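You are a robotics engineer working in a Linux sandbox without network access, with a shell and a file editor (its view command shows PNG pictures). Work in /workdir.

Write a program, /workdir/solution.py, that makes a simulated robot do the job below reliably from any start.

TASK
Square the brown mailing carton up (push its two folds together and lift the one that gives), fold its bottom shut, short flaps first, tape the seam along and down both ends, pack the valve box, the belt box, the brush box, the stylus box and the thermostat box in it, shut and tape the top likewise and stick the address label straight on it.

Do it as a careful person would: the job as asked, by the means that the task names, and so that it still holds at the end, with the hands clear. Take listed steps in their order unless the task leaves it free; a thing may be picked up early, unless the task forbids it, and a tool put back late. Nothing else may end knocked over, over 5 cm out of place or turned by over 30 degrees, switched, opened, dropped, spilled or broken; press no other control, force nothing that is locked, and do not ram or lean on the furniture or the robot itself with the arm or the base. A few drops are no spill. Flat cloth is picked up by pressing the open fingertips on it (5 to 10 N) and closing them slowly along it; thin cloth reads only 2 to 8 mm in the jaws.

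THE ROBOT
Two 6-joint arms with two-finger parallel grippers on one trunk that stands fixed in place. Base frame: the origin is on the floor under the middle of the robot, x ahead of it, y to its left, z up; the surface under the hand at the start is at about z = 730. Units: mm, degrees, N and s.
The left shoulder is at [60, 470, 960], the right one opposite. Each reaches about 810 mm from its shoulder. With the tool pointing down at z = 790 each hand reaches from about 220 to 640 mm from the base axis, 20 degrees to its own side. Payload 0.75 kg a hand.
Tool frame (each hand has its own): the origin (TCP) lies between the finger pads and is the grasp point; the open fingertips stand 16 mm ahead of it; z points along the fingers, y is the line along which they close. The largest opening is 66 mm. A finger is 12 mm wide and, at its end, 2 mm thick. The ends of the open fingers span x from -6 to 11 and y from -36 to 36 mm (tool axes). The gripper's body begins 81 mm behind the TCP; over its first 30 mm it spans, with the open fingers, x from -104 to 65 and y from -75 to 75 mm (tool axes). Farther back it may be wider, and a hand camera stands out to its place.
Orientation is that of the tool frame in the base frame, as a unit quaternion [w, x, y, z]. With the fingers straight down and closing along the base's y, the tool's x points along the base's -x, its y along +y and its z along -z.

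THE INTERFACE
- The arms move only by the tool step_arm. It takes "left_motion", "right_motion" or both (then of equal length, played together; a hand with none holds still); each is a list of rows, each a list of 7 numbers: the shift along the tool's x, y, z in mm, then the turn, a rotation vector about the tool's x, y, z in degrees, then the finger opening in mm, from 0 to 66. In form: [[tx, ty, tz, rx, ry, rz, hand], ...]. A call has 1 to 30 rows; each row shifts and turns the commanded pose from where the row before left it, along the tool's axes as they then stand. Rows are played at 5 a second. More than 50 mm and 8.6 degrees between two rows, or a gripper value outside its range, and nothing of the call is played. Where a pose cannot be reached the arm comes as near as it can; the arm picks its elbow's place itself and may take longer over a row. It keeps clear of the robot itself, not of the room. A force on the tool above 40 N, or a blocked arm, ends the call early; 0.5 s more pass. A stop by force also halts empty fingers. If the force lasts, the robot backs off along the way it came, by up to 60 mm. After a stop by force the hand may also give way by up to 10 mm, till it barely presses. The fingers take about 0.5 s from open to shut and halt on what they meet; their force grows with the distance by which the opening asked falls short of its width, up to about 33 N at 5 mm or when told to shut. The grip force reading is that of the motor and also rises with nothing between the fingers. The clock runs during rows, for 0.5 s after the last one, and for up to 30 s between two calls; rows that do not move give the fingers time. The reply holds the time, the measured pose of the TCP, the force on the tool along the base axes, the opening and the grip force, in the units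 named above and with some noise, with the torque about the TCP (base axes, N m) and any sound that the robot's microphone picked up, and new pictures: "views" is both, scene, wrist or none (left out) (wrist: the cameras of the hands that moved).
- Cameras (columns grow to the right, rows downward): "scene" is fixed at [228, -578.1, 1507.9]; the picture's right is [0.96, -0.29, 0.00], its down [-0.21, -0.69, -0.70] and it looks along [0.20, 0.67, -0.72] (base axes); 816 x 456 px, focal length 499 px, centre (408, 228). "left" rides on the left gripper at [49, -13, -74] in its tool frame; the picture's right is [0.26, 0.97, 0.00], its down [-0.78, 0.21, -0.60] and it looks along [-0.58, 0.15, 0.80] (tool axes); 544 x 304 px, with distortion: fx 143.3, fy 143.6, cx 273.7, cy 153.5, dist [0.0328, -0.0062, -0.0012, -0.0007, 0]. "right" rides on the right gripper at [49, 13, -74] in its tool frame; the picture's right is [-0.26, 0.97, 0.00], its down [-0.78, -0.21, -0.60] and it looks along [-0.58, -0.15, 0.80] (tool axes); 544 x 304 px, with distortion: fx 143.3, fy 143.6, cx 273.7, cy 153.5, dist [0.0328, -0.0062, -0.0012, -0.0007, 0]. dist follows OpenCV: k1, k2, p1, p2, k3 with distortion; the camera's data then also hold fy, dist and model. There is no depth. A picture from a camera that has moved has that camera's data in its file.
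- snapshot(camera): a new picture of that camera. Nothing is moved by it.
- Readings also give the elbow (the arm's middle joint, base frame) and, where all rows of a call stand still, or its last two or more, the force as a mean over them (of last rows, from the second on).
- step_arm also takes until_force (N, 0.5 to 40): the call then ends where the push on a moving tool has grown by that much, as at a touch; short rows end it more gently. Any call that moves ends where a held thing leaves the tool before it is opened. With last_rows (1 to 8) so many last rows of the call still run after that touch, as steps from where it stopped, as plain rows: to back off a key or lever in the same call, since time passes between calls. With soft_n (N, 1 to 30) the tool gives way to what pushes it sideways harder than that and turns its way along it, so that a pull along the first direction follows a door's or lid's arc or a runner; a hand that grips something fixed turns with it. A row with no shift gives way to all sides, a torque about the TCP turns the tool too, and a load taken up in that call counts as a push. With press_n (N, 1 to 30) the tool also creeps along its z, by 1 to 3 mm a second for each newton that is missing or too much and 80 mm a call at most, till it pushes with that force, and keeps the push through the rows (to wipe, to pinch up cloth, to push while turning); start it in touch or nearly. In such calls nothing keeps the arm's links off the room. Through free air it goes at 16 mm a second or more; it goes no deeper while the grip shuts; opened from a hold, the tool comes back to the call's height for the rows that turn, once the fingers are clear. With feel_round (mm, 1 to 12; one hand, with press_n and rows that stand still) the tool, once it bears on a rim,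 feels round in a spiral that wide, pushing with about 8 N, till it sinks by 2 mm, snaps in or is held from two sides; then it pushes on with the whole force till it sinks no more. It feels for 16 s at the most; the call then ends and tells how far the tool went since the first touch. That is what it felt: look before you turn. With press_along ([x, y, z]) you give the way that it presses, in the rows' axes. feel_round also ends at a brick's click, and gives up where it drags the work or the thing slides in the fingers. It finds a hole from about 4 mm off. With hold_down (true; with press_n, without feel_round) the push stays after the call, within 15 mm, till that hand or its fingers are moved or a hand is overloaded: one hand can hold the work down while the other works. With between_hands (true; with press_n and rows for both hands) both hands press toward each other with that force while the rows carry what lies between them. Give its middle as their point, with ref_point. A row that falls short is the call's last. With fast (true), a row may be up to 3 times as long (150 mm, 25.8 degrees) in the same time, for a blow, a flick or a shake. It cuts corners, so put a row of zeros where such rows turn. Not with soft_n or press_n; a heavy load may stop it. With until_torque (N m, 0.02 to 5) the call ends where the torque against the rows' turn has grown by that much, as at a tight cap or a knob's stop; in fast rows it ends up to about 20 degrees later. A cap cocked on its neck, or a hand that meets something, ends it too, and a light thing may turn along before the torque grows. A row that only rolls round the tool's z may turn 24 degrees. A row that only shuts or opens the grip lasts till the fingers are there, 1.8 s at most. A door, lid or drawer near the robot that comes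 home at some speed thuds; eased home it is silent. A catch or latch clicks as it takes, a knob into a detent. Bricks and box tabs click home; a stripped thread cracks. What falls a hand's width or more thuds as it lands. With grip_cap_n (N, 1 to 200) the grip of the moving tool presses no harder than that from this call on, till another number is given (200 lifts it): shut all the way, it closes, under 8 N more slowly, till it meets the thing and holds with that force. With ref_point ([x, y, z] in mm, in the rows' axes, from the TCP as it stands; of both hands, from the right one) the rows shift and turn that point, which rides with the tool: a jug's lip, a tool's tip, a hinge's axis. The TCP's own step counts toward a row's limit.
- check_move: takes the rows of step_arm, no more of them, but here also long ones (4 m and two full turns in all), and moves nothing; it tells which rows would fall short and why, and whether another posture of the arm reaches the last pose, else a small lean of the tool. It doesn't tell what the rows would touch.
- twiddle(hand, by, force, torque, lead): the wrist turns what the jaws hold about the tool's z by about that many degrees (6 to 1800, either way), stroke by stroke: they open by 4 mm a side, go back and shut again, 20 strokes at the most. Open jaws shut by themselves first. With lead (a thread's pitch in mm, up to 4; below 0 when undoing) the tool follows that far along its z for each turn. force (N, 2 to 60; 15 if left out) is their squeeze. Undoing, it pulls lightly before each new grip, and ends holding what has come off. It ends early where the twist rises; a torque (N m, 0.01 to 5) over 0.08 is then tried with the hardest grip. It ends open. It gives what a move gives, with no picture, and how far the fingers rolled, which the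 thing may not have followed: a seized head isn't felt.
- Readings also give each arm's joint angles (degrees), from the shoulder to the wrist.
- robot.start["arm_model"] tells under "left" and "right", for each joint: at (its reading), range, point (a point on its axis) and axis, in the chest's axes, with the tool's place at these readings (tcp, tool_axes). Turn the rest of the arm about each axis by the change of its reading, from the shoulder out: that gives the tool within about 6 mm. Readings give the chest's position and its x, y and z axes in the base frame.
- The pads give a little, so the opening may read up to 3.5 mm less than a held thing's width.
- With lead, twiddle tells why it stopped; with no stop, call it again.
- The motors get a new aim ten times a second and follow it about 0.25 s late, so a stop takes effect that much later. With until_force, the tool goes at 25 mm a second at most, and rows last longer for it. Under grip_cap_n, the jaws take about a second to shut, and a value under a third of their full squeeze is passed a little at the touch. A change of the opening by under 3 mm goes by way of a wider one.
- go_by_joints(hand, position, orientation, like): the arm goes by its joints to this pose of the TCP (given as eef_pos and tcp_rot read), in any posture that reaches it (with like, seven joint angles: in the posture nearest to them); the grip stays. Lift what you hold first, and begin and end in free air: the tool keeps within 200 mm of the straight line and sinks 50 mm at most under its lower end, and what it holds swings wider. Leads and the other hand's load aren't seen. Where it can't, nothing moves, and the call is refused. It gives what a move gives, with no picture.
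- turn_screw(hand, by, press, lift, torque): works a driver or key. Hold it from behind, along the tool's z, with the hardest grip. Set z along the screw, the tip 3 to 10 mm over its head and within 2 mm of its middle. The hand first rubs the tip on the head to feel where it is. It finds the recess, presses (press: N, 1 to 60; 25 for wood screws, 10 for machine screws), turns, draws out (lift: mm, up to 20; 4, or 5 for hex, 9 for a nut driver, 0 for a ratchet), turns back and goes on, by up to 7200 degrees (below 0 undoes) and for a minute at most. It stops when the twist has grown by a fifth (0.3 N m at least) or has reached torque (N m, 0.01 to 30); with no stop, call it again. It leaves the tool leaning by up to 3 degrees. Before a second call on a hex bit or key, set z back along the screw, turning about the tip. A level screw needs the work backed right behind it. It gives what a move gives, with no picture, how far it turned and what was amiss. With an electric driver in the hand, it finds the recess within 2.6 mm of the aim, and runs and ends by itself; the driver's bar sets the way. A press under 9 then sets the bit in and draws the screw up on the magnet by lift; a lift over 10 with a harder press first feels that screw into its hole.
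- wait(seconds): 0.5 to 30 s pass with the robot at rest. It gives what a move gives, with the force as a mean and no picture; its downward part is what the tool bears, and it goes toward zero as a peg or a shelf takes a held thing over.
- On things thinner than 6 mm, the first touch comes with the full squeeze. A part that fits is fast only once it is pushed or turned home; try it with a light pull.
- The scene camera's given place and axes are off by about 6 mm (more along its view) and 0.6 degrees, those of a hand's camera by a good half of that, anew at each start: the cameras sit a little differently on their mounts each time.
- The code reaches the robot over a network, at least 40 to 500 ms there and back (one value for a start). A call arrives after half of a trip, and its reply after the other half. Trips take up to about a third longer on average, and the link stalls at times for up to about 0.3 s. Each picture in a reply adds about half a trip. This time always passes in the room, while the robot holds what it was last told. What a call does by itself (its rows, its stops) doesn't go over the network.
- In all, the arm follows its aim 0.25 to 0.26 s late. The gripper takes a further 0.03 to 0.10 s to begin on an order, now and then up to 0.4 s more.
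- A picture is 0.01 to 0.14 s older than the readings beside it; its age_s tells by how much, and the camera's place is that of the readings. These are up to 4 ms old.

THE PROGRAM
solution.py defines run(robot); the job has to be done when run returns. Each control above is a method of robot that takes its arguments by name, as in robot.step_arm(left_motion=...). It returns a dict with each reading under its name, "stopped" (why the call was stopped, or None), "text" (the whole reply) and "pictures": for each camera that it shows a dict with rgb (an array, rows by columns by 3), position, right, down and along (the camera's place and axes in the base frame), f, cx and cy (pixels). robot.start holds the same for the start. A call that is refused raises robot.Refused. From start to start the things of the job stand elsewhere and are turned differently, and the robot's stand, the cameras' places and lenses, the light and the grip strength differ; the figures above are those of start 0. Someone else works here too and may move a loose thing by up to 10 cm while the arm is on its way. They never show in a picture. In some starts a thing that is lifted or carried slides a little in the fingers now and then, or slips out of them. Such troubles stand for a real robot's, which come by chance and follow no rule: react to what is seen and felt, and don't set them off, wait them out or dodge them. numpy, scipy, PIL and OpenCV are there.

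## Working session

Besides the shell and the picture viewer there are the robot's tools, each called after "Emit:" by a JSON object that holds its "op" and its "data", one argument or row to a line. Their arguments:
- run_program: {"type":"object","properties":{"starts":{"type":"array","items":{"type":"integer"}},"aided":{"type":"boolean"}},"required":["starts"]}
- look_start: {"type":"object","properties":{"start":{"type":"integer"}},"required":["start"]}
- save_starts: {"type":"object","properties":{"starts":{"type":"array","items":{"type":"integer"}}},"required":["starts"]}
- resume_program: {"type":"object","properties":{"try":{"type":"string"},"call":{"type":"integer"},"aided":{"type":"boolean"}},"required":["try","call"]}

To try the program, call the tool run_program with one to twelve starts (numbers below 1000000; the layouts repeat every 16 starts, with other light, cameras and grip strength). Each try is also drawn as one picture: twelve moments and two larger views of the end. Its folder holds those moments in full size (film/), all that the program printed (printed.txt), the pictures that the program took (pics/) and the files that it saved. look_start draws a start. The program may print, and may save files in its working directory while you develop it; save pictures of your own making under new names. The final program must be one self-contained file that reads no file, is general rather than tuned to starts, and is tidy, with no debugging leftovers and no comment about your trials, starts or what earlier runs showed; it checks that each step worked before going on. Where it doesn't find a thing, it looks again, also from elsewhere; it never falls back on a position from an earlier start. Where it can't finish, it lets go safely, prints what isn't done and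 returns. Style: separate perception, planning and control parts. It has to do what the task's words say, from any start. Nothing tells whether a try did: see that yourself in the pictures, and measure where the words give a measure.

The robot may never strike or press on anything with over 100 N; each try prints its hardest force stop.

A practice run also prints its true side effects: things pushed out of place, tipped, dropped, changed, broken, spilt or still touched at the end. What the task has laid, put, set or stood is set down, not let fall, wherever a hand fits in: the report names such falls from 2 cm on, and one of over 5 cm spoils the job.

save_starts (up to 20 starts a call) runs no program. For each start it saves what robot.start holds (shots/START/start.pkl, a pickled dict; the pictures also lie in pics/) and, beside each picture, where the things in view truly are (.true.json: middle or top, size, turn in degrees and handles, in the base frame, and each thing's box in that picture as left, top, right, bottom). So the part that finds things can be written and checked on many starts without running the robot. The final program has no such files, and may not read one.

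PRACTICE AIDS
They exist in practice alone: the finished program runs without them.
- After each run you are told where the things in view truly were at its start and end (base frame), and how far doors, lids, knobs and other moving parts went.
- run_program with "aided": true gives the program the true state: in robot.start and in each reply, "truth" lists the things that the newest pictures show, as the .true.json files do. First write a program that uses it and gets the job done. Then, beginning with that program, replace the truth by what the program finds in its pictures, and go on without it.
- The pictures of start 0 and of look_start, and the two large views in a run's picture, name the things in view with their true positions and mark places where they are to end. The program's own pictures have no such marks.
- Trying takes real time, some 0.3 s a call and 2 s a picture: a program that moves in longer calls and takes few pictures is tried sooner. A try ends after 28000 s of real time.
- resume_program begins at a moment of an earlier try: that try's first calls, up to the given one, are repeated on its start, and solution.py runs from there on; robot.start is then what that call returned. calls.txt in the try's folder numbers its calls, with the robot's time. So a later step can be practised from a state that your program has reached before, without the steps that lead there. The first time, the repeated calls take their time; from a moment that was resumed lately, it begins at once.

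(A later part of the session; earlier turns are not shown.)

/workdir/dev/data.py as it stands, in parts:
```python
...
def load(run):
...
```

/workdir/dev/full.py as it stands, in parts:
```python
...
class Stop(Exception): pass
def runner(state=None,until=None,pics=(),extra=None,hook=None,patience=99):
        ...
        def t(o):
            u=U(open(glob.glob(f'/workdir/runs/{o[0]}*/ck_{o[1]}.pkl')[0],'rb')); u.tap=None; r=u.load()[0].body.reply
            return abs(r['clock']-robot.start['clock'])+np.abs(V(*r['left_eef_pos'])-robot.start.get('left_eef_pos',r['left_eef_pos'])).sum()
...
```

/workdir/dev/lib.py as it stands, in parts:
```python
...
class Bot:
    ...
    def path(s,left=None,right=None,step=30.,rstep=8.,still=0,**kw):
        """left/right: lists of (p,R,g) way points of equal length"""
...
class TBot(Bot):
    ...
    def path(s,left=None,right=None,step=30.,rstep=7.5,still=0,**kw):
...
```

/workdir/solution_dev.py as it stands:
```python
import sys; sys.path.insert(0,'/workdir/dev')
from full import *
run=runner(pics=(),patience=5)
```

```bash
cd /workdir; cat src/c1_vision.py; cp solution_dev.py solution.py
```

```text
# ======================================================================================
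# Perception, part 1: solid models of the things are fitted to their outlines in the pictures
# ======================================================================================

TABLE_Z = 730.0
TABLE_CHROMA = vec(-0.275, -0.09)
# Colours in the plane of (log red / green, log blue / green): hue, its leeway, least and greatest saturation.
PAINTS = {'table': (-162, 32, 0.13, 0.45), 'card': (-62, 30, 0.14, 0.52), 'red': (-5, 24, 0.4, 9), 'blue': (135, 30, 0.3, 9),
          'green': (-150, 28, 0.4, 9), 'yellow': (-85, 11, 0.4, 9), 'orange': (-58, 15, 0.55, 9)}
FINGER = np.array([(x, y, z) for z, xs, ys in ((17, (-6, 11), (0, 3)), (-30, (-12, 18), (0, 18)), (-45, (-12, 26), (0, 25)),
                                               (-78, (-20, 26), (0, 22))) for x in xs for y in ys], float)
RIG_SPREAD = {'left': [4] * 6 + [0.35] * 3 + [3] * 3, 'right': [4] * 6 + [0.35] * 3 + [3] * 3, 'scene': [0.6] * 3 + [7] * 3}


def sample(image, pixels):
    """The image's values at an array of pixel places; zero outside it."""
    flat = pixels.reshape(-1, 2).astype(np.float32)
    padded = np.resize(flat, (-(-len(flat) // 1024), 1024, 2))
    values = cv2.remap(image, padded, None, cv2.INTER_LINEAR)
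    return values.reshape(-1, *image.shape[2:])[:len(flat)].reshape(*pixels.shape[:-1], *image.shape[2:])


class View:
    """One picture and its camera. A `rig` corrects the joint readings and the camera's mount."""

    def __init__(self, camera, picture, reply):
        self.camera, self.cast, self.table = camera, np.zeros(2), None
        self.rgb = cv2.GaussianBlur(picture['rgb'].astype(np.float32), (0, 0), 0.7)
        self.focal, self.centre = vec(picture['f'], picture.get('fy', picture['f'])), vec(picture['cx'], picture['cy'])
        self.lens = picture.get('dist', np.zeros(5))
        self.mount = vec(*picture['position']), np.array([picture['right'], picture['down'], picture['along']]).T
        if camera in SIDE:
            self.q, self.opening = read_joints(reply, camera), reply[camera + '_grip_width']
            tcp, R = forward(camera, self.q)
            self.mount = (self.mount[0] - tcp) @ R, R.T @ self.mount[1]
        self.adjust(np.zeros(12))

    def adjust(self, rig):
        """Sets the camera's pose, and masks the hand's own fingers."""
        self.pose, self.maps, self.clear = self.pose_with(rig), {}, np.ones(self.rgb.shape[:2], np.float32)
        if self.camera in SIDE:
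            tcp, tool = forward(self.camera, self.q + rig[:6])
            for side in (1, -1):
                finger = tcp + ((FINGER + self.opening / 2 * Y) * (1, side, 1)) @ tool.T
                cv2.fillConvexPoly(self.clear, cv2.convexHull(self.project(finger).astype(np.int32)), 0)
            self.clear = cv2.erode(self.clear, np.ones((9, 9), np.uint8))

    def pose_with(self, rig):
        p, R = self.mount[0] + rig[-3:], rot(rig[-6:-3]) @ self.mount[1]
        if self.camera in SIDE:
            tcp, tool = forward(self.camera, self.q + rig[:6])
            return tcp + tool @ p, tool @ R
        return p, R

    def project(self, points, pose=None):
        p, R = pose or self.pose
        local = (points - p) @ R
        flat = local[..., :2] / np.maximum(local[..., 2:], 1e-3)
        x, y = np.moveaxis(np.clip(flat, -3, 3), -1, 0)
        k1, k2, p1, p2 = self.lens[:4]
        r2 = np.minimum(x * x + y * y, 6)
        scale = 1 + k1 * r2 + k2 * r2 * r2 + 2 * p1 * y + 2 * p2 * x
        return np.stack([x * scale + p2 * r2, y * scale + p1 * r2], -1) * self.focal + self.centre

    def over_table(self, points):
        """Whether the green table lies behind these points; the wooden floor has the carton's own colour."""
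        if self.table is None:
            return np.ones(len(points), bool)
        eye = self.pose[0]
        u, v, _ = self.table.local(eye + (points - eye) * (eye[2] - TABLE_Z) / np.maximum(eye[2] - points[:, 2:], 1)).T
        return (u > 8) & (u < 440) & (v < -8) & (v > -1160)

    def rays(self, pixels):
        """The directions in which these pixels look."""
        flat = bent = (pixels - self.centre) / self.focal
        for _ in range(4):
            r2 = np.minimum((flat ** 2).sum(-1, keepdims=True), 6)
            flat = bent / (1 + self.lens[0] * r2 + self.lens[1] * r2 * r2)
        return np.insert(flat, 2, 1, axis=-1) @ self.pose[1].T

    def chroma(self):
        level = np.log(self.rgb + 6)
        return level[..., [0, 2]] - level[..., [1]] - self.cast

    def paint(self, names):
        """A map that is 1 where the picture has one of these colours, -1 where it has another and 0 where it can't tell."""
        if names not in self.maps:
            a, b = np.moveaxis(self.chroma(), 2, 0)
            depth, margins = np.hypot(a, b), []
            for name in names.split():
                if name == 'white':
                    margins.append(np.minimum(0.14 - depth, (self.rgb[..., 1] - 95) / 400))
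                else:
                    hue, leeway, least, most = PAINTS[name]
                    aside = depth * np.radians(leeway - np.abs(wrap(bearing((a, b)) - hue)))
                    margins.append(np.minimum.reduce([depth - least, most - depth, aside]))
            self.maps[names] = (np.clip(np.max(margins, 0) / 0.05, -1, 1) * self.clear).astype(np.float32)
        return self.maps[names]


def colour_cast(views):
    """By how much one camera's pictures show the green table off its own colour."""
    chroma, centre = np.concatenate([view.chroma()[::3, ::3].reshape(-1, 2) for view in views]), TABLE_CHROMA
    for radius in (0.15, 0.1, 0.07, 0.07):
        centre = np.median(chroma[np.linalg.norm(chroma - centre, axis=1) < radius], axis=0)
    return centre - TABLE_CHROMA


def block(us, vs, zs):
    return np.array([(u, v, z) for u in us for v in vs for z in zs], float)


def wedge(vs, *ends):
    """A plate whose height changes along u; each end is (u, lower z, upper z)."""
    return np.vstack([block([u], vs, zs) for u, *zs in ends])


def drum(u, v, radius, zs):
    return np.array([vec(u, v, z) + radius * heading(angle) for angle in range(0, 360, 15) for z in zs])


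class Shape:
    """A thing as convex solids of one colour."""

    def __init__(self, paint, solids, step=8.0):
        self.paint, self.step = paint, step
        self.solids = [ConvexHull(s) for s in solids]
        self.low, self.high = np.vstack(solids).min(0), np.vstack(solids).max(0)

    def hides(self, eye, points):
        """Whether the rays from the eye through these points meet the thing."""
        met = np.zeros(len(points), bool)
        for hull in self.solids:
            slope, height = (points - eye) @ hull.equations[:, :3].T, hull.equations @ np.append(eye, 1)
            reach = -height / np.where(np.abs(slope) < 1e-9, 1e-9, slope)
            met |= np.where(slope < 0, reach, 0).max(1) < np.where(slope >= 0, reach, np.inf).min(1)
        return met

    def outline(self, eye, step):
        """Points on the outline as seen from the eye, with the outward direction and the edge's own."""
        rows = []
        for hull in self.solids:
            facing = hull.equations @ np.append(eye, 1) > 0
            for face, corner in zip(*np.nonzero(facing[:, None] & ~facing[hull.neighbors])):
                a, b = hull.points[np.delete(hull.simplices[face], corner)]
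                out = unit(cross(b - a, a - eye))
                out *= np.sign(out @ (a - hull.points.mean(0)))
                count = round(np.linalg.norm(b - a) / step)
                rows += [(a + (b - a) * (i + 0.5) / count, out, unit(b - a)) for i in range(count)]
        rows = np.array(rows).reshape(-1, 3, 3)
        return rows[~self.hides(eye, rows[:, 0] + 0.3 * rows[:, 1]) & ~self.hides(eye, rows[:, 0] + 4 * rows[:, 1])]


def search(views, shape, guess, reach, turn, step):
    """The place, on a grid about the guess, at which the shape's outline has its colour inside and not outside."""
    span = np.arange(-np.ceil(reach / step), np.ceil(reach / step) + 1) * step
    shifts = np.stack(np.meshgrid(span, span, [0.0]), -1).reshape(-1, 1, 3)
    radius = max(np.linalg.norm(hull.points[:, :2], axis=1).max() for hull in shape.solids)
    best = (-np.inf, guess)
    for yaw in guess.yaw + np.linspace(-turn, turn, 2 * int(np.ceil(np.radians(turn) * radius / step / 1.5)) + 1):
        place, score = Place(guess.origin, yaw), np.zeros(len(shifts))
        for view in views:
            rows = shape.outline(place.local(view.pose[0]), max(2.5 * step, shape.step)) @ place.R.T
            if len(rows):
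                inside, outside = (sample(view.paint(shape.paint), view.project(place.origin + rows[:, 0] + way * rows[:, 1] + shifts))
                                   for way in (-step, step))
                score += (np.minimum(inside, -outside) + 0.25 * (inside - outside)).sum(1)
        best = max(best, (score.max(), Place(place.origin + shifts[score.argmax(), 0], yaw)), key=lambda b: b[0])
    return best[1]


def edges(view, shape, place, window):
    """For the outline's points in view: the point, the pixel of the edge found near it, the normal, and whether one was."""
    rows = shape.outline(place.local(view.pose[0]), shape.step)
    points, out, along = np.moveaxis(rows @ place.R.T, 1, 0)
    pixels = view.project(place.origin + points)
    seen = sample(view.clear, pixels) > 0.99
    if not seen.any():
        return np.zeros((0, 3)), np.zeros((0, 2)), np.zeros((0, 2)), seen[seen]
    points, out, along, pixels = place.origin + points[seen], out[seen], along[seen], pixels[seen]
    normals = (view.project(points + along) - pixels) @ np.array([[0, 1], [-1, 0]])
    normals /= np.linalg.norm(normals, axis=1, keepdims=True) + 1e-9
    normals *= np.sign(((view.project(points + out) - pixels) * normals).sum(1, keepdims=True))
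    steps = np.arange(-window - 3, window + 3.1, 0.5)
    line = pixels[:, None] + steps[:, None] * normals[:, None]
    colour, paint = sample(view.rgb, line), sample(view.paint(shape.paint), line)
    slope = np.linalg.norm(colour[:, 2:] - colour[:, :-2], axis=2)[:, 4:-4]
    fits = np.minimum(paint[:, :-10], -paint[:, 10:])
    peak = (slope[:, 1:-1] >= slope[:, :-2]) & (slope[:, 1:-1] > slope[:, 2:])
    merit = peak * np.sqrt(slope[:, 1:-1]) * fits[:, 1:-1] / (1 + (steps[6:-6] / window) ** 2)
    row, k = np.arange(len(pixels)), merit.argmax(1) + 1
    before, top, after = slope[row, k - 1], slope[row, k], slope[row, k + 1]
    offset = steps[5:-5][k] + np.clip(0.25 * (before - after) / (before - 2 * top + after - 1e-6), -0.5, 0.5)
    return rows[seen, 0], pixels + offset[:, None] * normals, normals, (merit.max(1) > 0) & (fits[row, k] > 0.2)


def fit(views, things, windows, rigs=None):
    """Moves the places in `things`, a dict of shape: place, onto the pictures' edges; and the cameras' rigs too if given."""
    shapes, cameras = list(things), list(rigs or ())
    ends = np.cumsum([3 * len(shapes)] + [len(rigs[camera]) for camera in cameras])
    spread = np.concatenate([[60, 60, 20] * len(shapes)] + [RIG_SPREAD[camera] for camera in cameras])
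    for window in windows:
        normal, pull = np.diag(spread ** -2.0), np.zeros(len(spread))
        pull[ends[0]:] = -np.concatenate([[]] + [rigs[camera] for camera in cameras]) / spread[ends[0]:] ** 2
        for view in views:
            nudged = [view.pose_with(rigs[view.camera] + 0.01 * e) for e in np.eye(len(rigs[view.camera]))] if rigs else []
            for k, shape in enumerate(shapes):
                place = things[shape]
                local, pixels, normals, found = edges(view, shape, place, window)
                if not found.any():
                    continue
                arms, pixels, normals = local[found] @ place.R.T, pixels[found], normals[found]

                def miss(shift=0.0, pose=None):
                    return ((view.project(place.origin + arms + shift, pose) - pixels) * normals).sum(1)

                now, slopes = miss(), np.zeros((len(arms), len(spread)))
                for j, shift in enumerate((X, Y, np.radians(np.cross(Z, arms)))):
                    slopes[:, 3 * k + j] = (miss(0.01 * shift) - now) / 0.01
                for j, pose in enumerate(nudged):
                    slopes[:, ends[cameras.index(view.camera)] + j] = (miss(pose=pose) - now) / 0.01
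                weight = 0.2 / (1 + (4 * now / max(window, 3)) ** 2)
                normal += slopes.T @ (weight[:, None] * slopes)
                pull -= slopes.T @ (weight * now)
        step = np.linalg.solve(normal, pull)
        for k, shape in enumerate(shapes):
            things[shape] = Place(things[shape].origin + (*step[3 * k:3 * k + 2], 0), things[shape].yaw + step[3 * k + 2])
        for camera, start, end in zip(cameras, ends, ends[1:]):
            rigs[camera] += step[start:end]
        for view in views if rigs else ():
            view.pose = view.pose_with(rigs[view.camera])
    return np.sqrt(np.diag(np.linalg.inv(normal)))


def agreement(views, shape, place, window=2):
    """The share of the outline in view that lies on an edge of the right colour, and how many points do."""
    hits = total = 0
    for view in views:
        local, _, _, found = edges(view, shape, place, window)
        hits += found.sum()
        total += (found | view.over_table(place.origin + local @ place.R.T)).sum()
    return hits / max(total, 1), hits


def moulded(views, paint, make, place, form, spreads):
    """Fits a jointed thing's silhouette to the area that has its colour. `make(**form)` gives its solids, and `spreads` says
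    how far each of the form's angles may be from the expected one. Gives the place and the form that fit best."""
    evidence = []
    for view in views:
        colour = view.paint(paint)[::2, ::2]
        pixels = 2 * np.indices(colour.shape)[::-1].reshape(2, -1).T
        telling = view.over_table(view.pose[0] + 100 * view.rays(pixels)).reshape(colour.shape)
        evidence.append(np.where(telling, colour, np.minimum(colour, 0)))

    def unpack(x):
        return Place(place.origin + (*x[:2], 0), place.yaw + x[2]), {**form, **{k: form[k] + d for k, d in zip(spreads, x[3:])}}

    def score(x):
        at, angles = unpack(x)
        solids = [at.origin + (solid[:, None] + solid).reshape(-1, 3) / 2 @ at.R.T for solid in make(**angles)]
        total = -12 * np.abs(x[3:] / list(spreads.values())).sum()
        for view, colour in zip(views, evidence):
            mask = np.zeros(colour.shape, np.uint8)
            for solid in solids:
                cv2.fillConvexPoly(mask, cv2.convexHull((8 * view.project(solid)).astype(np.int32)), 1, shift=4)
            total += colour[cv2.erode(mask, np.ones((2, 2), np.uint8)) > 0].sum()
        return total

    x = np.zeros(3 + len(spreads))
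    best, axes = score(x), np.diag([12, 12, 6, *(spread / 3 for spread in spreads.values())])
    for scale, leaps in (1, (1, -1, 2, -2, 3, -3)), (0.5, (1, -1)), (0.5, (1, -1, 3, -3, 5, -5)), (0.25, (1, -1)), (0.12, (1, -1)):
        for axis in [*axes, axes[2] + 6 * np.eye(len(x))[3], *axes[:4]]:
            tried = [x + scale * leap * axis for leap in leaps]
            best, x = max([(best, x)] + [(score(t), t) for t in tried], key=lambda option: option[0])
    return unpack(x)
```

```bash
cd /workdir; cp -r src src_v6; cat > solution.py <<'E'
import sys; sys.path.insert(0,'/workdir/dev')
from full import *
run=runner(pics=(),patience=1)
E
```

```text
(no output)
```

Emit:
{"op": "run_program", "data": {
  "starts": [24,34,20,35],
  "aided": true
}}

```text
start 24: the program ran to its end; ended at 1331 s after 597 calls; force stops 0; side effects: none; picture: runs/074_start24/film.png
truly, at the start (base frame, mm): brown mailing carton middle [406.0, 18.0, 732.0], turned -87.0 degrees; valve box middle [535.0, 421.0, 758.0], turned 2.0 degrees; brown mailing carton inside top [362.0, 16.0, 813.0], turned -87.0 degrees; belt box middle [549.0, 306.0, 751.0], turned 2.0 degrees; brush box middle [412.0, 413.0, 753.0], turned 2.0 degrees; stylus box middle [449.0, 297.0, 750.0], turned 2.0 degrees; thermostat box middle [365.0, 309.0, 755.0], turned 2.0 degrees; address label middle [597.0, -277.0, 805.0], turned -92.0 degrees; order board middle [459.0, 353.0, 734.0], turned -88.0 degrees; brown mailing carton front bottom flap middle [315.0, 13.0, 732.0], turned to 0.0 degrees (shut 90.0, open 0.0); brown mailing carton left bottom flap middle [317.0, 43.0, 738.0], turned to 0.0 degrees (shut 90.0, open 0.0); brown mailing carton back bottom flap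 middle [325.0, -147.0, 741.0], turned to 0.0 degrees (shut 90.0, open 0.0); brown mailing carton right bottom flap middle [330.0, -177.0, 735.0], turned to -0.0 degrees (shut 90.0, open 0.0); brown mailing carton left wall middle [404.0, 48.0, 738.0], turned to 2.0 degrees (shut 90.0, open 0.0); brown mailing carton back wall middle [416.0, -141.0, 741.0], turned to 178.0 degrees (shut 90.0, open 0.0); brown mailing carton right wall middle [418.0, -171.0, 735.0], turned to 2.0 degrees (shut 90.0, open 0.0)
truly, at the end (base frame, mm): brown mailing carton middle [446.0, 76.0, 782.0], turned -80.0 degrees; address label middle [324.0, 53.0, 835.0], turned 10.0 degrees; brown mailing carton left top flap middle [355.0, 129.0, 829.0], turned to 89.9 degrees (shut 90.0, open 0.0); brown mailing carton left wall middle [346.0, 169.0, 782.0], turned to 87.7 degrees (shut 90.0, open 0.0)
truly, parts that move: brown mailing carton front bottom flap turns from 90 (shut) to 0 (open) degrees: 0 at the start, -51.4 to 90.7 on the way, 90 at the end; brown mailing carton left bottom flap turns from 90 (shut) to 0 (open) degrees: 0 at the start, 0 to 158 on the way, 89.7 at the end; brown mailing carton back bottom flap turns from 90 (shut) to 0 (open) degrees: 0 at the start, -56.9 to 90.5 on the way, 90 at the end; brown mailing carton right bottom flap turns from 90 (shut) to 0 (open) degrees: -0 at the start, -0 to 154.5 on the way, 89.7 at the end; brown mailing carton left wall turns from 90 (shut) to 0 (open) degrees: 2 at the start, 2 to 112.7 on the way, 87.7 at the end; brown mailing carton back wall turns from 90 (shut) to 0 (open) degrees: 178 at the start, 45 to 178 on the way, 92.3 at the end; brown mailing carton right wall turns from 90 (shut) to 0 (open) degrees: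 2 at the start, 2 to 135 on the way, 87.7 at the end; brown mailing carton left top flap turns from 90 (shut) to 0 (open) degrees: 0 at the start, 0 to 130.8 on the way, 89.9 at the end
trouble 465 the tape does not cover the seam and its ends
UNDONE 0

start 34: the program ran to its end; ended at 1216 s after 592 calls; force stops 0; side effects: none; picture: runs/074_start34/film.png
truly, at the start (base frame, mm): brown mailing carton middle [327.0, -16.0, 732.0], turned -93.0 degrees; valve box middle [292.0, 283.0, 758.0], turned 178.0 degrees; brown mailing carton inside top [283.0, -14.0, 813.0], turned -93.0 degrees; belt box middle [287.0, 400.0, 751.0], turned 178.0 degrees; brush box middle [415.0, 282.0, 753.0], turned 178.0 degrees; stylus box middle [387.0, 401.0, 750.0], turned 178.0 degrees; thermostat box middle [471.0, 382.0, 755.0], turned 178.0 degrees; address label middle [509.0, -280.0, 805.0], turned -90.0 degrees; brown mailing carton left wall middle [329.0, 14.0, 738.0], turned to 2.0 degrees (shut 90.0, open 0.0); brown mailing carton left top flap middle [416.0, 9.0, 738.0], turned to 0.0 degrees (shut 90.0, open 0.0); brown mailing carton front top flap middle [418.0, -21.0, 732.0], turned to 0.0 degrees (shut 90.0, open 0.0); brown mailing carton left bottom flap middle [241.0, 18.0, 738.0], turned to 0.0 degrees (shut 90.0, open 0.0); brown mailing carton front bottom flap middle [236.0, -11.0, 732.0], turned to 0.0 degrees (shut 90.0, open 0.0); brown mailing carton back wall middle [318.0, -176.0, 741.0], turned to 178.0 degrees (shut 90.0, open 0.0); brown mailing carton back top flap middle [410.0, -181.0, 741.0], turned to 0.0 degrees (shut 90.0, open 0.0); order board middle [373.0, 346.0, 734.0], turned 88.0 degrees
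truly, at the end (base frame, mm): address label middle [302.0, 58.0, 835.0], turned 1.0 degrees; brown mailing carton left top flap middle [348.0, 135.0, 829.0], turned to 89.9 degrees (shut 90.0, open 0.0); red tape gun middle [399.0, -441.0, 759.0], turned -7.0 degrees; brown mailing carton left wall middle [347.0, 176.0, 782.0], turned to 87.6 degrees (shut 90.0, open 0.0)
truly, parts that move: brown mailing carton left wall turns from 90 (shut) to 0 (open) degrees: 2 at the start, 2 to 110.2 on the way, 87.6 at the end; brown mailing carton left top flap turns from 90 (shut) to 0 (open) degrees: 0 at the start, 0 to 130.7 on the way, 89.9 at the end; brown mailing carton front top flap turns from 90 (shut) to 0 (open) degrees: 0 at the start, -93.6 to 90.3 on the way, 90.2 at the end; brown mailing carton left bottom flap turns from 90 (shut) to 0 (open) degrees: 0 at the start, 0 to 157.5 on the way, 89.7 at the end; brown mailing carton front bottom flap turns from 90 (shut) to 0 (open) degrees: 0 at the start, -45.5 to 90.7 on the way, 90 at the end; brown mailing carton back wall turns from 90 (shut) to 0 (open) degrees: 178 at the start, 45 to 178 on the way, 92.4 at the end; brown mailing carton back top flap turns from 90 (shut) to 0 (open) degrees: 0 at the start, -96.2 to 90.3 on the way, 90.2 at the end; brown mailing carton back bottom flap turns from 90 (shut) to 0 (open) degrees: 0 at the start, -45.5 to 90.4 on the way, 90 at the end
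trouble 444 the tape gun does not bear on the carton as it should
UNDONE 0

start 20: the program ran to its end; ended at 1035 s after 533 calls; force stops 0; side effects: none; picture: runs/074_start20/film.png
truly, at the start (base frame, mm): brown mailing carton middle [361.0, 42.0, 732.0], turned -97.0 degrees; valve box middle [292.0, 395.0, 758.0], turned 121.0 degrees; brown mailing carton inside top [317.0, 47.0, 813.0], turned -97.0 degrees; belt box middle [387.0, 463.0, 751.0], turned 121.0 degrees; brush box middle [359.0, 292.0, 753.0], turned 121.0 degrees; stylus box middle [442.0, 380.0, 750.0], turned 121.0 degrees; thermostat box middle [473.0, 300.0, 755.0], turned 121.0 degrees; address label middle [559.0, -280.0, 805.0], turned -90.0 degrees; order board middle [389.0, 362.0, 734.0], turned 31.0 degrees; brown mailing carton back bottom flap middle [250.0, -105.0, 741.0], turned to 0.0 degrees (shut 90.0, open 0.0); brown mailing carton back wall middle [341.0, -117.0, 741.0], turned to 178.0 degrees (shut 90.0, open 0.0); brown mailing carton front bottom flap middle [271.0, 53.0, 732.0], turned to 0.0 degrees (shut 90.0, open 0.0); brown mailing carton left bottom flap middle [278.0, 83.0, 738.0], turned to 0.0 degrees (shut 90.0, open 0.0); brown mailing carton right bottom flap middle [250.0, -136.0, 735.0], turned to -0.0 degrees (shut 90.0, open 0.0); brown mailing carton left wall middle [365.0, 71.0, 738.0], turned to 2.0 degrees (shut 90.0, open 0.0); brown mailing carton right wall middle [337.0, -147.0, 735.0], turned to 2.0 degrees (shut 90.0, open 0.0)
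truly, at the end (base frame, mm): brown mailing carton middle [456.0, 3.0, 782.0], turned -59.0 degrees; address label middle [559.0, -280.0, 805.0], turned -90.0 degrees; brown mailing carton left top flap middle [353.0, 20.0, 829.0], turned to 90.0 degrees (shut 90.0, open 0.0); brown mailing carton right top flap middle [423.0, -104.0, 829.0], turned to 90.0 degrees (shut 90.0, open 0.0); brown mailing carton right wall middle [445.0, -138.0, 782.0], turned to 87.6 degrees (shut 90.0, open 0.0); brown mailing carton left wall middle [330.0, 54.0, 782.0], turned to 87.6 degrees (shut 90.0, open 0.0); brown mailing carton front top flap middle [421.0, -18.0, 833.0], turned to 90.3 degrees (shut 90.0, open 0.0); brown mailing carton back top flap middle [354.0, -66.0, 833.0], turned to 90.2 degrees (shut 90.0, open 0.0); label feeder middle [585.0, -280.0, 767.0], turned -90.0 degrees; brown mailing carton back wall middle [319.0, -87.0, 782.0], turned to 92.4 degrees (shut 90.0, open 0.0); red tape gun middle [466.0, -431.0, 759.0], turned -3.0 degrees; order board middle [389.0, 362.0, 734.0], turned 31.0 degrees; red t-shirt middle [696.0, 273.0, 760.0]; carton leaflet middle [766.0, -65.0, 863.0], turned -88.0 degrees
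truly, parts that move: brown mailing carton back bottom flap turns from 90 (shut) to 0 (open) degrees: 0 at the start, -55.3 to 90.4 on the way, 90 at the end; brown mailing carton back wall turns from 90 (shut) to 0 (open) degrees: 178 at the start, 45 to 178 on the way, 92.4 at the end; brown mailing carton front bottom flap turns from 90 (shut) to 0 (open) degrees: 0 at the start, -48 to 90.6 on the way, 90.2 at the end; brown mailing carton left bottom flap turns from 90 (shut) to 0 (open) degrees: 0 at the start, 0 to 157.4 on the way, 89.8 at the end; brown mailing carton right bottom flap turns from 90 (shut) to 0 (open) degrees: -0 at the start, -0 to 153.7 on the way, 89.7 at the end; brown mailing carton left wall turns from 90 (shut) to 0 (open) degrees: 2 at the start, 2 to 135 on the way, 87.6 at the end; brown mailing carton right wall turns from 90 (shut) to 0 (open) degrees: 2 at the start, 2 to 135 on the way, 87.6 at the end; brown mailing carton left top flap turns from 90 (shut) to 0 (open) degrees: 0 at the start, 0 to 130.8 on the way, 90 at the end
trouble 453 the tape does not cover the seam and its ends
trouble 532 the tape does not cover the seam and its ends

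start 35: the program ran to its end; ended at 500 s after 241 calls; force stops 1, the hardest at 43 N; side effects: order back bottom is still touched; order gun is still touched; picture: runs/074_start35/film.png
truly, at the start (base frame, mm): valve box middle [319.0, 285.0, 758.0], turned -175.0 degrees; brown mailing carton inside top [333.0, -34.0, 813.0], turned -67.0 degrees; belt box middle [299.0, 400.0, 751.0], turned -175.0 degrees; brush box middle [441.0, 300.0, 753.0], turned -175.0 degrees; stylus box middle [398.0, 414.0, 750.0], turned -175.0 degrees; thermostat box middle [483.0, 406.0, 755.0], turned -175.0 degrees; address label middle [550.0, -310.0, 805.0], turned -97.0 degrees; brown mailing carton left bottom flap middle [282.0, -23.0, 738.0], turned to 0.0 degrees (shut 90.0, open 0.0); brown mailing carton front bottom flap middle [290.0, -52.0, 732.0], turned to 0.0 degrees (shut 90.0, open 0.0); brown mailing carton left wall middle [362.0, 11.0, 738.0], turned to 2.0 degrees (shut 90.0, open 0.0); brown mailing carton back bottom flap middle [353.0, -199.0, 741.0], turned to 0.0 degrees (shut 90.0, open 0.0); order board middle [391.0, 358.0, 734.0], turned 95.0 degrees; brown mailing carton left top flap middle [442.0, 46.0, 738.0], turned to 0.0 degrees (shut 90.0, open 0.0); brown mailing carton back wall middle [437.0, -163.0, 741.0], turned to 178.0 degrees (shut 90.0, open 0.0); brown mailing carton front top flap middle [458.0, 20.0, 732.0], turned to 0.0 degrees (shut 90.0, open 0.0); brown mailing carton back top flap middle [521.0, -127.0, 741.0], turned to 0.0 degrees (shut 90.0, open 0.0)
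truly, at the end (base frame, mm): brown mailing carton middle [327.0, -60.0, 861.0], turned -51.0 degrees; valve box middle [319.0, 285.0, 758.0], turned -175.0 degrees; brown mailing carton inside top [391.0, -9.0, 906.0], turned -51.0 degrees; belt box middle [299.0, 400.0, 751.0], turned -175.0 degrees; brush box middle [441.0, 300.0, 753.0], turned -175.0 degrees; stylus box middle [398.0, 414.0, 750.0], turned -175.0 degrees; thermostat box middle [483.0, 406.0, 755.0], turned -175.0 degrees; address label middle [550.0, -310.0, 805.0], turned -97.0 degrees; brown mailing carton back bottom flap middle [427.0, 11.0, 912.0], turned to 90.4 degrees (shut 90.0, open 0.0); red tape gun middle [285.0, 129.0, 1049.0], turned -56.0 degrees; brown mailing carton back wall middle [459.0, 37.0, 861.0], turned to 92.4 degrees (shut 90.0, open 0.0); brown mailing carton left bottom flap middle [347.0, 43.0, 905.0], turned to 95.1 degrees (shut 90.0, open 0.0); brown mailing carton front bottom flap middle [359.0, -35.0, 912.0], turned to 90.4 degrees (shut 90.0, open 0.0); brown mailing carton left wall middle [323.0, 75.0, 861.0], turned to 87.6 degrees (shut 90.0, open 0.0); brown mailing carton right bottom flap middle [439.0, -66.0, 906.0], turned to 92.8 degrees (shut 90.0, open 0.0); brown mailing carton back top flap middle [457.0, 36.0, 770.0], turned to 1.9 degrees (shut 90.0, open 0.0)
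truly, parts that move: brown mailing carton left bottom flap turns from 90 (shut) to 0 (open) degrees: 0 at the start, 0 to 156.8 on the way, 95.1 at the end; brown mailing carton front bottom flap turns from 90 (shut) to 0 (open) degrees: 0 at the start, -50.9 to 90.6 on the way, 90.4 at the end; brown mailing carton left wall turns from 90 (shut) to 0 (open) degrees: 2 at the start, 2 to 110.2 on the way, 87.6 at the end; brown mailing carton back bottom flap turns from 90 (shut) to 0 (open) degrees: 0 at the start, -58.2 to 90.4 on the way, 90.4 at the end; brown mailing carton left top flap turns from 90 (shut) to 0 (open) degrees: 0 at the start, 0 to 0.2 on the way, 0.2 at the end; brown mailing carton back wall turns from 90 (shut) to 0 (open) degrees: 178 at the start, 45 to 178 on the way, 92.4 at the end; brown mailing carton front top flap turns from 90 (shut) to 0 (open) degrees: 0 at the start, -0.2 to 1.8 on the way, 1.8 at the end; brown mailing carton back top flap turns from 90 (shut) to 0 (open) degrees: 0 at the start, 0 to 2.1 on the way, 1.9 at the end
trouble 78 stopped in row 22 (right hand): the force on the tool passed its limit at 43 N (the readin
trouble 240 the tape gun does not bear on the carton as it should
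```

```bash
cd /workdir/dev; cat gv.py tp.py; python3 gv.py 074; python3 tp.py 074
```

```text
"""gv.py RUNPREFIX..: true roller (u,v,z,lean) at each roll mark beside the believed v"""
import sys; sys.path.insert(0,'/workdir/dev')
from full import *
import re
for d in sorted(sum((glob.glob(f'/workdir/runs/{a}*') for a in sys.argv[1:]),[])):
    try: L=pickle.load(open(d+'/log.pkl','rb'))
    except Exception: continue
    T={}; R={}
    for r in L:
        now={t['name']:t for t in r.get('truth',[])}; T.update(now)
        if 'red tape gun' in now and 'brown mailing carton' in T and T['brown mailing carton']['centre'][2]>750:
            p,f=true_carton(T); rim=p.shifted(0,0,182 if T['brown mailing carton']['centre'][2]>830 else 103)
            t=now['red tape gun']; dd=rim.R.T@(V(*t['handles'][0])-V(*t['centre'])); c=rim.local(V(*t['centre']))
            Ln=np.degrees(np.arctan2(-dd[0],dd[2]))-10.6; co,s=cos_sin(Ln); R[r['n']]=(c[0]+141*s-48*co,c[1]-1.5*dd[1],c[2]-141*co-48*s,Ln)
    o=[]
    for l in open(d+'/dev.txt'):
        m=re.match(r'\s*(\d+) -- \((.*?)\) (\S+) (\S+) (\S+) \[.*?\] (\S+) (.*) \[.*\] ?(\S*)',l)
        if m:
            n=int(m[1]); k=R.get(n)
            if k: o.append('%.0f,%.0f,%.0f/%.0f'%k+''.join(w[0] for w in m[7].split(', ') if w!='None').upper())
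        if o and ('taped' in l or 'Trouble' in l): print(d[-11:].replace('_start',' '),n,l.strip()[:14],'\n  ',*o); o=[]
"""tp.py RUNPREFIX..: compact table of the tape passes"""
import sys,glob,re
for d in sorted(sum((glob.glob(f'/workdir/runs/{a}*') for a in sys.argv[1:]),[])):
    o=[]; g=''
    for l in open(d+'/dev.txt'):
        m=re.match(r'\s*(\d+) see GUN \((.*?),(.*?),(.*?)\).*true \((.*?),(.*?),(.*?)\)',l)
        if m: v=list(map(float,m.groups())); g=f'gun {v[1]-v[4]:.0f},{v[2]-v[5]:.0f},{v[3]-v[6]:.0f}'
        m=re.match(r'\s*(\d+) -- \((.*?)\) (\S+) (\S+) (\S+) \[.*?\] (\S+) (.*) \[.*\] ?(\S*)',l)
        if m: o.append(f"{m[3]},{m[4]},{m[5]}:{float(m[6])-21.5:.1f}/{m[8]}"+''.join(w[0] for w in m[7].split(', ') if w!='None').upper()); n=m[1]
        if o and ('taped' in l or 'Trouble' in l): print(d[-11:].replace('_start',' '),n,g,l.strip()[:20],'\n  ',*o); o=[]
074 20 190 taped 1.00 
   128,-13,-50/0R 127,-12,-51/0 127,-11,-32/0R 128,-8,-10/0R 132,2,16/-2 106,1,19/3 87,-3,14/10RR 45,-4,14/5R -12,-3,13/8RR -49,-2,15/10R -87,-2,15/11R -129,-0,4/51 -134,-0,0/51 -126,-13,-17/48R -125,-14,-29/47 -124,-11,-50/47R
074 20 427 taped 0.00 
   128,-3,-50/1R 128,2,-51/1SR 128,3,-31/1SR 126,2,-9/1R 132,2,17/-2 106,2,20/3 70,0,14/5RR 41,-2,14/4R -20,-3,14/7RR -53,-6,14/10R -92,-3,14/10R -134,-3,3/51 -138,0,3/51 -143,-3,0/51 -126,-26,-15/48 -126,-24,-16/48 -127,-22,-27/48 -126,-21,-46/49
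074 20 506 taped 0.00 
   127,-4,-50/1RSR 128,-2,-51/1 128,-5,-33/1SR 129,-3,-12/2R 131,-1,14/-2 103,1,17/2 68,-3,14/5RR 34,-7,14/3R -24,-8,14/7RR -57,-8,14/10R -94,-6,14/10R -135,-9,-2/51 -126,-35,-15/50 -125,-33,-26/49 -124,-29,-47/50
074 24 198 taped 1.00 
   127,-9,-52/2 127,-8,-53/2 128,-5,-34/2R 129,-9,-12/2R 131,-6,15/-2 101,-5,15/3 64,-9,14/4RR 30,-11,14/3R -27,-10,14/6R -57,-4,14/10R -96,-4,14/9R -138,1,-2/50 -126,-8,-18/47 -125,-8,-18/47 -124,-4,-18/47R -125,-4,-28/48 -125,-8,-47/50R
074 24 438 taped 0.00 
   129,23,-47/1 127,24,-47/1 127,22,-23/0 127,22,-4/0 133,19,21/-2 106,18,21/3 71,17,14/5 38,11,14/3R -23,1,14/6RR -56,-1,14/9R -92,1,14/10RR -133,-0,6/50 -138,1,5/50 -147,-0,1/50 -152,1,1/50 -157,-1,-1/50 -125,-1,-16/46 -126,-2,-18/46 -126,-1,-18/45R -124,-2,-27/47 -124,-3,-40/49R
074 24 522 taped 1.00 
   127,15,-47/1R 127,15,-47/2 127,13,-49/1 128,12,-29/1R 127,16,-7/-0R 130,15,19/-2 105,12,19/3 71,4,14/5RR 36,2,14/3R -22,-2,14/7RR -56,-2,14/9R -91,-5,14/10R -134,-8,3/50R -140,-5,1/51 -146,-2,-1/50 -125,-3,-19/47 -125,-4,-19/46 -125,-7,-33/46R -126,-7,-51/48RSR
074 34 193 taped 1.00 
   127,13,-57/1 127,11,-56/0 129,6,-34/0R 128,4,-13/1R 132,12,12/-2 114,13,15/3 102,10,15/3 74,8,14/6RR 38,7,14/3R -22,-2,14/6RR -54,-5,14/9R -91,-5,14/10R -135,-5,3/51R -138,-2,4/51 -147,-1,1/50 -124,-2,-14/48R -124,-0,-15/48 -123,3,-28/47R -125,-0,-48/48R
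074 34 444 Trouble with " 
   127,7,-44/-1R 128,10,-26/-0R 127,10,-5/-0R 132,11,23/-3 106,11,24/2 71,4,14/5RR 38,1,14/3R -21,1,14/7RR -55,2,14/9R -91,3,14/9R -134,-0,1/50 -122,-2,4/53R -104,6,15/55R -80,10,15/60 -75,3,20/63S -69,1,28/66
074 34 518 taped 1.00 
   129,-5,-53/0R 128,-1,-54/-0 127,-1,-33/-0SR 127,-3,-14/0R 132,6,14/-2 105,6,15/2 75,3,14/6RR 42,-2,14/4R -16,-6,14/7RR -50,-5,14/10R -90,-9,14/10R -131,-7,4/51 -136,-5,4/51 -142,-1,2/51 -123,-5,-17/48R -125,-9,-18/47R -125,-12,-34/46 -123,-11,-48/49R
074 35 240 Trouble with " 
   127,-10,-52/-1R 128,-11,-32/-1R 128,-9,-11/-1R 131,7,16/-2 106,6,16/3 74,9,14/6RR 41,8,14/4R -21,5,14/7RR -52,7,14/10R -92,8,14/10R -134,4,1/51 -80,2,15/59R -75,-5,18/62S -71,-7,26/65 -63,-8,36/68 -58,-9,47/72
074 20 190 gun -2,10,1 taped 1.00 
   115,-7,-43:2.6/0.81R 115,-6,-43:3.3/0.93 113,-6,-24:4.8/1.02R 114,-4,-1:6.3/1.07R 128,-5,28:0.3/0.02 102,-6,30:0.3/0.04 71,5,24:0.9/0.28RR 38,3,23:0.4/0.05R -18,3,23:0.2/0.29RR -53,3,23:0.2/0.38R -90,3,15:0.2/0.31R -133,1,3:0.2/0.03 -138,2,1:0.2/0.02 -111,2,3:3.5/0.75R -112,3,-10:4.5/0.83 -115,4,-33:5.6/1.06R
074 20 427 gun -3,11,0 taped 0.00 
   118,-6,-43:2.4/0.83R 114,-6,-42:3.5/0.88SR 115,-6,-22:5.0/1.07SR 115,-6,0:6.5/1.19R 129,-5,29:0.1/0.10 103,-6,31:0.1/0.02 70,7,24:0.1/0.12RR 38,4,24:0.1/0.11R -21,3,24:0.1/0.19RR -56,2,24:0.1/0.35R -93,2,15:0.1/0.29R -136,1,5:0.1/0.02 -141,4,3:0.1/0.05 -148,3,0:0.1/0.02 -112,2,1:3.1/0.61 -112,3,2:4.1/0.80 -114,3,-12:5.2/0.93 -118,4,-34:6.3/1.07
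074 20 506 gun -3,10,0 taped 0.00 
   116,-4,-43:2.8/0.84RSR 113,-5,-42:3.9/0.97 115,-7,-24:4.9/1.10SR 114,-6,-2:7.1/1.28R 128,-5,27:0.3/0.13 101,-5,29:0.3/0.04 68,7,25:0.3/0.12RR 34,5,25:0.3/0.03R -24,2,25:0.3/0.20RR -58,2,25:0.3/0.36R -94,3,15:0.3/0.31R -137,-2,-2:0.3/0.10 -113,-1,-3:2.8/0.67 -116,2,-15:3.4/0.69 -118,3,-37:4.6/0.82
074 24 198 gun -11,-6,-1 taped 1.00 
   113,-5,-43:2.8/0.84 110,-5,-42:4.1/0.91 110,-5,-22:5.5/1.01R 112,-5,1:7.6/1.10R 129,-4,30:0.1/0.02 99,-7,30:0.1/0.04 65,8,27:0.1/0.07RR 32,4,27:0.1/0.01R -27,1,27:0.1/0.04R -62,3,27:0.1/0.28R -98,2,16:0.1/0.23R -140,0,1:0.1/0.12 -110,4,2:3.3/0.56 -110,4,2:4.2/0.55 -111,4,2:5.3/0.67R -115,2,-12:6.6/0.69 -122,-0,-36:7.1/1.11R
074 24 438 gun -11,-6,-1 taped 0.00 
   113,-3,-39:3.0/0.84 112,-2,-38:4.1/0.88 113,-5,-14:5.1/0.90 115,-6,5:6.4/1.02 133,-5,34:0.4/0.02 102,-7,34:0.4/0.04 67,6,26:0.4/0.03 35,3,26:0.4/0.03R -25,2,25:0.4/0.02RR -59,2,25:0.4/0.17R -96,3,15:0.4/0.13RR -138,2,7:0.4/0.04 -142,4,7:0.4/0.02 -149,3,4:0.4/0.04 -156,3,3:0.4/0.05 -161,3,1:0.4/0.04 -109,4,6:3.6/0.44 -108,4,7:5.0/0.58 -111,4,5:6.1/0.78R -117,1,-10:6.6/0.83 -124,0,-30:6.9/1.12R
074 24 522 gun -10,-6,-1 taped 1.00 
   113,-3,-40:3.2/0.82R 112,-3,-40:3.9/0.87 114,-5,-41:5.2/0.92 115,-7,-19:6.4/1.09R 120,-5,3:8.0/1.41R 131,-3,32:0.4/0.00 103,-7,32:0.4/0.05 69,7,25:0.4/0.06RR 35,4,25:0.4/0.03R -23,2,25:0.4/0.07RR -58,3,26:0.4/0.26R -92,-0,16:0.4/0.19R -135,-2,5:0.4/0.09R -141,2,3:0.4/0.03 -147,3,2:0.4/0.03 -109,5,2:3.3/0.49 -107,5,3:4.8/0.69 -110,3,-13:6.1/0.80R -116,2,-35:7.0/1.03RSR
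074 34 193 gun -11,1,-0 taped 1.00 
   115,-4,-44:2.6/0.78 114,-4,-43:3.3/0.91 114,-6,-20:5.1/1.01R 114,-6,2:6.5/1.15R 128,-4,30:0.4/0.05 109,-3,32:0.4/0.04 96,-7,32:0.4/0.09 70,5,30:0.4/0.13RR 36,4,30:0.4/0.00R -25,1,28:0.4/0.08RR -58,2,28:0.4/0.19R -94,0,15:0.4/0.20R -138,0,4:0.4/0.12R -141,4,4:0.4/0.02 -149,3,2:0.4/0.02 -112,4,3:2.7/0.58R -112,4,3:3.9/0.84 -112,3,-9:5.8/0.83R -117,1,-33:6.7/1.00R
074 34 444 gun -5,-2,-2 Trouble with "tape t 
   117,-5,-44:2.5/0.93R 115,-4,-23:3.9/1.02R 115,-6,-1:5.3/1.12R 128,-6,29:0.4/0.01 101,-6,30:0.4/0.04 69,1,18:0.4/0.03RR 35,2,17:0.4/0.06R -24,2,17:0.4/0.04RR -57,4,17:0.4/0.19R -93,5,15:0.4/0.17R -138,1,2:0.4/0.06 -122,-0,7:2.0/0.53R -107,9,15:2.1/0.24R -92,11,5:2.0/0.16 -93,4,1:2.0/0.02S -95,3,0:2.0/0.14
074 34 518 gun -11,-1,-2 taped 1.00 
   117,-6,-43:1.2/0.79R 115,-6,-43:2.6/1.02 115,-5,-21:4.1/1.11SR 116,-4,-1:6.0/1.26R 129,-5,29:-1.4/0.02 102,-6,30:-1.4/0.04 71,8,27:-1.7/0.15RR 37,6,26:-1.7/0.03R -23,2,26:-1.9/0.05RR -56,3,26:-1.9/0.32R -94,-1,15:-1.9/0.21R -136,-3,3:-1.6/0.06 -142,2,3:-1.6/0.03 -147,3,1:-1.6/0.04 -113,4,-1:2.0/0.62R -111,4,1:3.5/0.72R -111,3,-15:5.3/1.02 -120,2,-36:5.7/1.19R
074 35 240 gun -8,2,0 Trouble with "tape t 
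   121,-4,-47:1.9/1.17R 119,-6,-25:3.4/1.21R 119,-5,-3:4.4/1.34R 124,-4,27:0.1/0.02 100,-5,26:0.1/0.06 69,4,24:0.1/0.15RR 36,4,24:0.1/0.03R -25,1,23:0.1/0.08RR -58,3,22:0.1/0.28R -95,3,15:0.1/0.27R -139,-2,-0:0.1/0.07 -90,12,7:0.2/0.05R -92,6,0:0.2/0.13S -93,4,3:0.2/0.01 -92,2,1:0.2/0.09 -91,1,4:0.2/0.00
```

```bash
cd /workdir; for s in 24 34 20 35; do echo == $s; grep -E "STEP|Trouble|taped|   at" runs/074_start$s/dev.txt | cut -c1-200 | awk '{printf "%s | ", $0} END{print ""}' | sed 's/STEP //g'; done
```

```text
== 24
0 find the things call 0 t=0 | 1 square the carton up call 35 t=78 | 2 stand it on its top flaps call 88 t=174 | 3 spread the long bottom flaps call 102 t=209 | 4 fold the short bottom flaps call 112 t=234 | 5 fold the long bottom flaps call 123 t=268 | 6 tape the bottom call 139 t=320 |    taped 1.00 | 7 turn the carton over call 217 t=498 | 8 spread the long top flaps call 233 t=544 | 9 pack the valve box call 245 t=573 | 10 pack the belt box call 264 t=606 | 11 pack the brush box call 283 t=647 | 12 pack the stylus box call 302 t=681 | 13 pack the thermostat box call 320 t=713 | 14 see the packed carton call 340 t=752 | 15 fold the short top flaps call 344 t=756 | 16 fold the long top flaps call 354 t=789 | 17 tape the top call 370 t=841 |    taped 0.00 |    taped 0.00 |    taped 0.00 | Trouble with "tape the top": the tape does not cover the seam and its ends |    at ['tape:195'] call 465 | 17 tape the top call 474 t=1052 |    taped 1.00 | 18 stick the label on call 541 t=1207 | 19 rub the label down call 581 t=1300 | 20 clear the hands call 596 t=1326 | 
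== 34
0 find the things call 0 t=0 | 1 square the carton up call 35 t=72 | 2 stand it on its top flaps call 62 t=127 | 3 spread the long bottom flaps call 76 t=158 | 4 fold the short bottom flaps call 90 t=186 | 5 fold the long bottom flaps call 101 t=220 | 6 tape the bottom call 131 t=295 |    taped 1.00 | 7 turn the carton over call 211 t=455 | 8 spread the long top flaps call 226 t=497 | 9 pack the valve box call 238 t=526 | 10 pack the belt box call 258 t=557 | 11 pack the brush box call 278 t=589 | 12 pack the stylus box call 298 t=622 | 13 pack the thermostat box call 334 t=682 | 14 see the packed carton call 354 t=715 | 15 fold the short top flaps call 358 t=719 | 16 fold the long top flaps call 369 t=752 | 17 tape the top call 385 t=802 | Trouble with "tape the top": the tape gun does not bear on the carton as it should |    at ['tape:189', 'tape:522', 'press:492', 'roll:489'] call 444 | 17 tape the top call 469 t=962 |    taped 1.00 | 18 stick the label on call 536 t=1098 | 19 rub the label down call 577 t=1187 | 20 clear the hands call 591 t=1211 | 
== 20
0 find the things call 0 t=0 | 1 square the carton up call 35 t=67 | 2 stand it on its top flaps call 75 t=138 | 3 spread the long bottom flaps call 88 t=167 | 4 fold the short bottom flaps call 104 t=198 | 5 fold the long bottom flaps call 114 t=229 | 6 tape the bottom call 130 t=278 |    taped 1.00 | 7 turn the carton over call 208 t=427 | 8 spread the long top flaps call 222 t=467 | 9 pack the valve box call 234 t=494 | 10 pack the belt box call 253 t=522 | 11 pack the brush box call 273 t=555 | 12 pack the stylus box call 293 t=585 | 13 pack the thermostat box call 313 t=617 | 14 see the packed carton call 332 t=648 | 15 fold the short top flaps call 336 t=652 | 16 fold the long top flaps call 347 t=684 |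 17 tape the top call 363 t=732 |    taped 0.00 |    taped 0.00 |    taped 0.00 | Trouble with "tape the top": the tape does not cover the seam and its ends |    at ['tape:195'] call 453 | 17 tape the top call 462 t=903 |    taped 0.00 |    taped 0.00 |    taped 0.00 | Trouble with "tape the top": the tape does not cover the seam and its ends |    at ['tape:195'] call 532 | 
== 35
0 find the things call 0 t=0 | 1 square the carton up call 35 t=76 | Trouble with "square the carton up": stopped in row 22 (right hand): the force on the tool passed its limit at 43 N (the readings are from after the stop); the commanded pose is now the measured one |    at ['square:132', 'square_up:174', 'move:202', 'play:182'] call 78 | 1 square the carton up call 91 t=158 | 2 stand it on its top flaps call 131 t=234 | 3 spread the long bottom flaps call 144 t=266 | 4 fold the short bottom flaps call 156 t=293 | 5 fold the long bottom flaps call 166 t=326 | 6 tape the bottom call 182 t=377 | Trouble with "tape the bottom": the tape gun does not bear on the carton as it should |    at ['tape:189', 'tape:522', 'press:492', 'roll:489'] call 240 | 
```

```bash
cd /workdir/dev; cat pics.py; cat gchk.py | head -30; cat > gp.py <<'E'
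import sys; sys.path.insert(0,'/workdir/dev')
from full import *
out=[]
for d in sorted(glob.glob('/workdir/runs/07[1-4]*')):
    try: L=pickle.load(open(d+'/log.pkl','rb'))
    except Exception as e: continue
    last=None;o=[]
    for r in L:
        if 'right_grip_width' in r: last=r
        if r.get('call')=='snapshot' and 'right' in r['pictures'] and 15<last['right_grip_width']<30:
            g=[t for t in r.get('truth',[]) if t['name']=='red tape gun']
            o.append((r['n'],bool(g)))
            out.append((d[-11:],r['n'],r['pictures']['right'],{k:v for k,v in last.items() if k not in('pictures','kw')},g[0] if g else None))
    print(d[-11:],o)
pickle.dump(out,open('/workdir/dev/held.pkl','wb'))
E
python3 gp.py
```

```text
"""pics.py scale cols RUN:n[,n..] ... : raw pictures from logs; n may carry a crop x0,y0,x1,y1 after @"""
import sys,glob,pickle,cv2,numpy as np; sys.path.insert(0,'/workdir/dev')
s=float(sys.argv[1]); cols=int(sys.argv[2]); ims=[]
for a in sys.argv[3:]:
    a,*crop=a.split('@'); run,ns=a.split(':'); L={r['n']:r for r in pickle.load(open(glob.glob(f'/workdir/runs/{run}/log.pkl')[0],'rb'))}
    for n in map(int,ns.split(',')):
        for c,p in L[n].get('pictures',{}).items():
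            i=p['rgb'][...,::-1]
            if crop: x0,y0,x1,y1=map(int,crop[0].split(',')); i=i[y0:y1,x0:x1]
            i=cv2.resize(i,None,fx=s,fy=s,interpolation=cv2.INTER_CUBIC if s>1 else cv2.INTER_AREA); cv2.putText(i,f'{run[-7:]} {n} {c}',(2,12),0,.45,(0,255,255),1); ims.append(i)
h=max(i.shape[0] for i in ims); w=max(i.shape[1] for i in ims); ims=[np.pad(i,((0,h-i.shape[0]),(0,w-i.shape[1]),(0,0))) for i in ims]
while len(ims)%cols: ims.append(ims[0]*0)
cv2.imwrite('/workdir/viz/m.png',np.vstack([np.hstack(ims[i:i+cols]) for i in range(0,len(ims),cols)]))
from dry3 import *
for s in map(int,sys.argv[1:]):
    b,W=dry(s,2); m=b.job.moves
    g,held=m.gun_grasp(W[GUN]); q=inverse('right',g.tcp,g.R); tip,lift=m.tipping(held,q)
    def nz(q): R=forward('right',q)[1]; return round(np.degrees(np.arcsin((R@GUN_TO_TOOL[2])[2])))
    path=m.gun_swing(lift[-1][0]); o=[nz(between(a,c,t)) for a,c in zip(path,path[1:]) for t in (0,.25,.5,.75)]+[nz(path[-1])]
    print(s,'gun',W[GUN].origin[:2].round(),round(W[GUN].yaw),'q',q.round(),'aloft',lift[-1][0].round(),'n',nz(lift[0][0]),o)
print(JOINT_LOW,JOINT_HIGH)
071_start18 [(152, True), (178, True), (225, True), (252, True), (299, True)]
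071_start24 [(162, True), (195, True), (227, True), (261, True), (295, True), (320, True), (370, True), (404, True)]
071_start25 [(205, True), (231, True), (459, True), (485, True)]
071_start28 [(180, True), (207, True), (409, True), (434, True), (483, True), (509, True)]
071_start29 [(169, True), (195, True), (439, True), (467, True), (501, True)]
071_start30 [(183, True), (210, True), (438, True), (465, True)]
071_start31 [(225, True), (250, True), (297, True), (322, True), (370, True), (395, True), (443, True), (468, True)]
071_start33 []
072_start18 [(151, True), (176, True), (227, True), (256, True), (306, True), (332, True), (383, True), (408, True)]
072_start20 [(164, True), (191, True), (241, True), (268, True), (320, True), (344, True), (395, True), (421, True), (636, True), (662, True), (716, True)]
072_start23 [(183, True), (211, True), (263, True), (291, True), (344, True), (370, True), (423, True), (451, True)]
072_start24 [(175, True), (203, True), (256, True), (282, True), (335, True), (362, True), (412, True), (438, True)]
072_start31 [(194, True), (221, True), (271, True), (296, True), (503, True), (529, True), (582, True), (607, True), (659, True), (688, True), (741, True), (772, True)]
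072_start33 [(166, True), (192, True), (415, True), (441, True), (475, True)]
072_start34 [(217, True), (244, True), (297, True), (322, True), (545, True), (570, True), (621, True), (648, True), (703, True), (731, True)]
072_start35 [(178, True), (204, True), (423, True), (450, True)]
073_start24 [(178, True), (182, True), (242, True)]
073_start29 [(191, True), (196, True), (247, True), (249, True), (256, True)]
073_start31 [(166, True), (171, True), (231, True)]
073_start34 [(158, True), (162, True), (213, True), (215, True), (222, True)]
074_start20 [(169, True), (195, True), (404, True), (432, True), (486, True), (511, True)]
074_start24 [(175, True), (203, True), (411, True), (443, True), (497, True), (527, True)]
074_start34 [(168, True), (198, True), (422, True), (460, True), (495, True), (523, True)]
074_start35 [(219, True)]
```

```bash
cd /workdir/dev; python3 pics.py 1 3 074_start20:404,432,486 074_start24:175,411,443 074_start34:422,460,495
```

```text
(no output)
```

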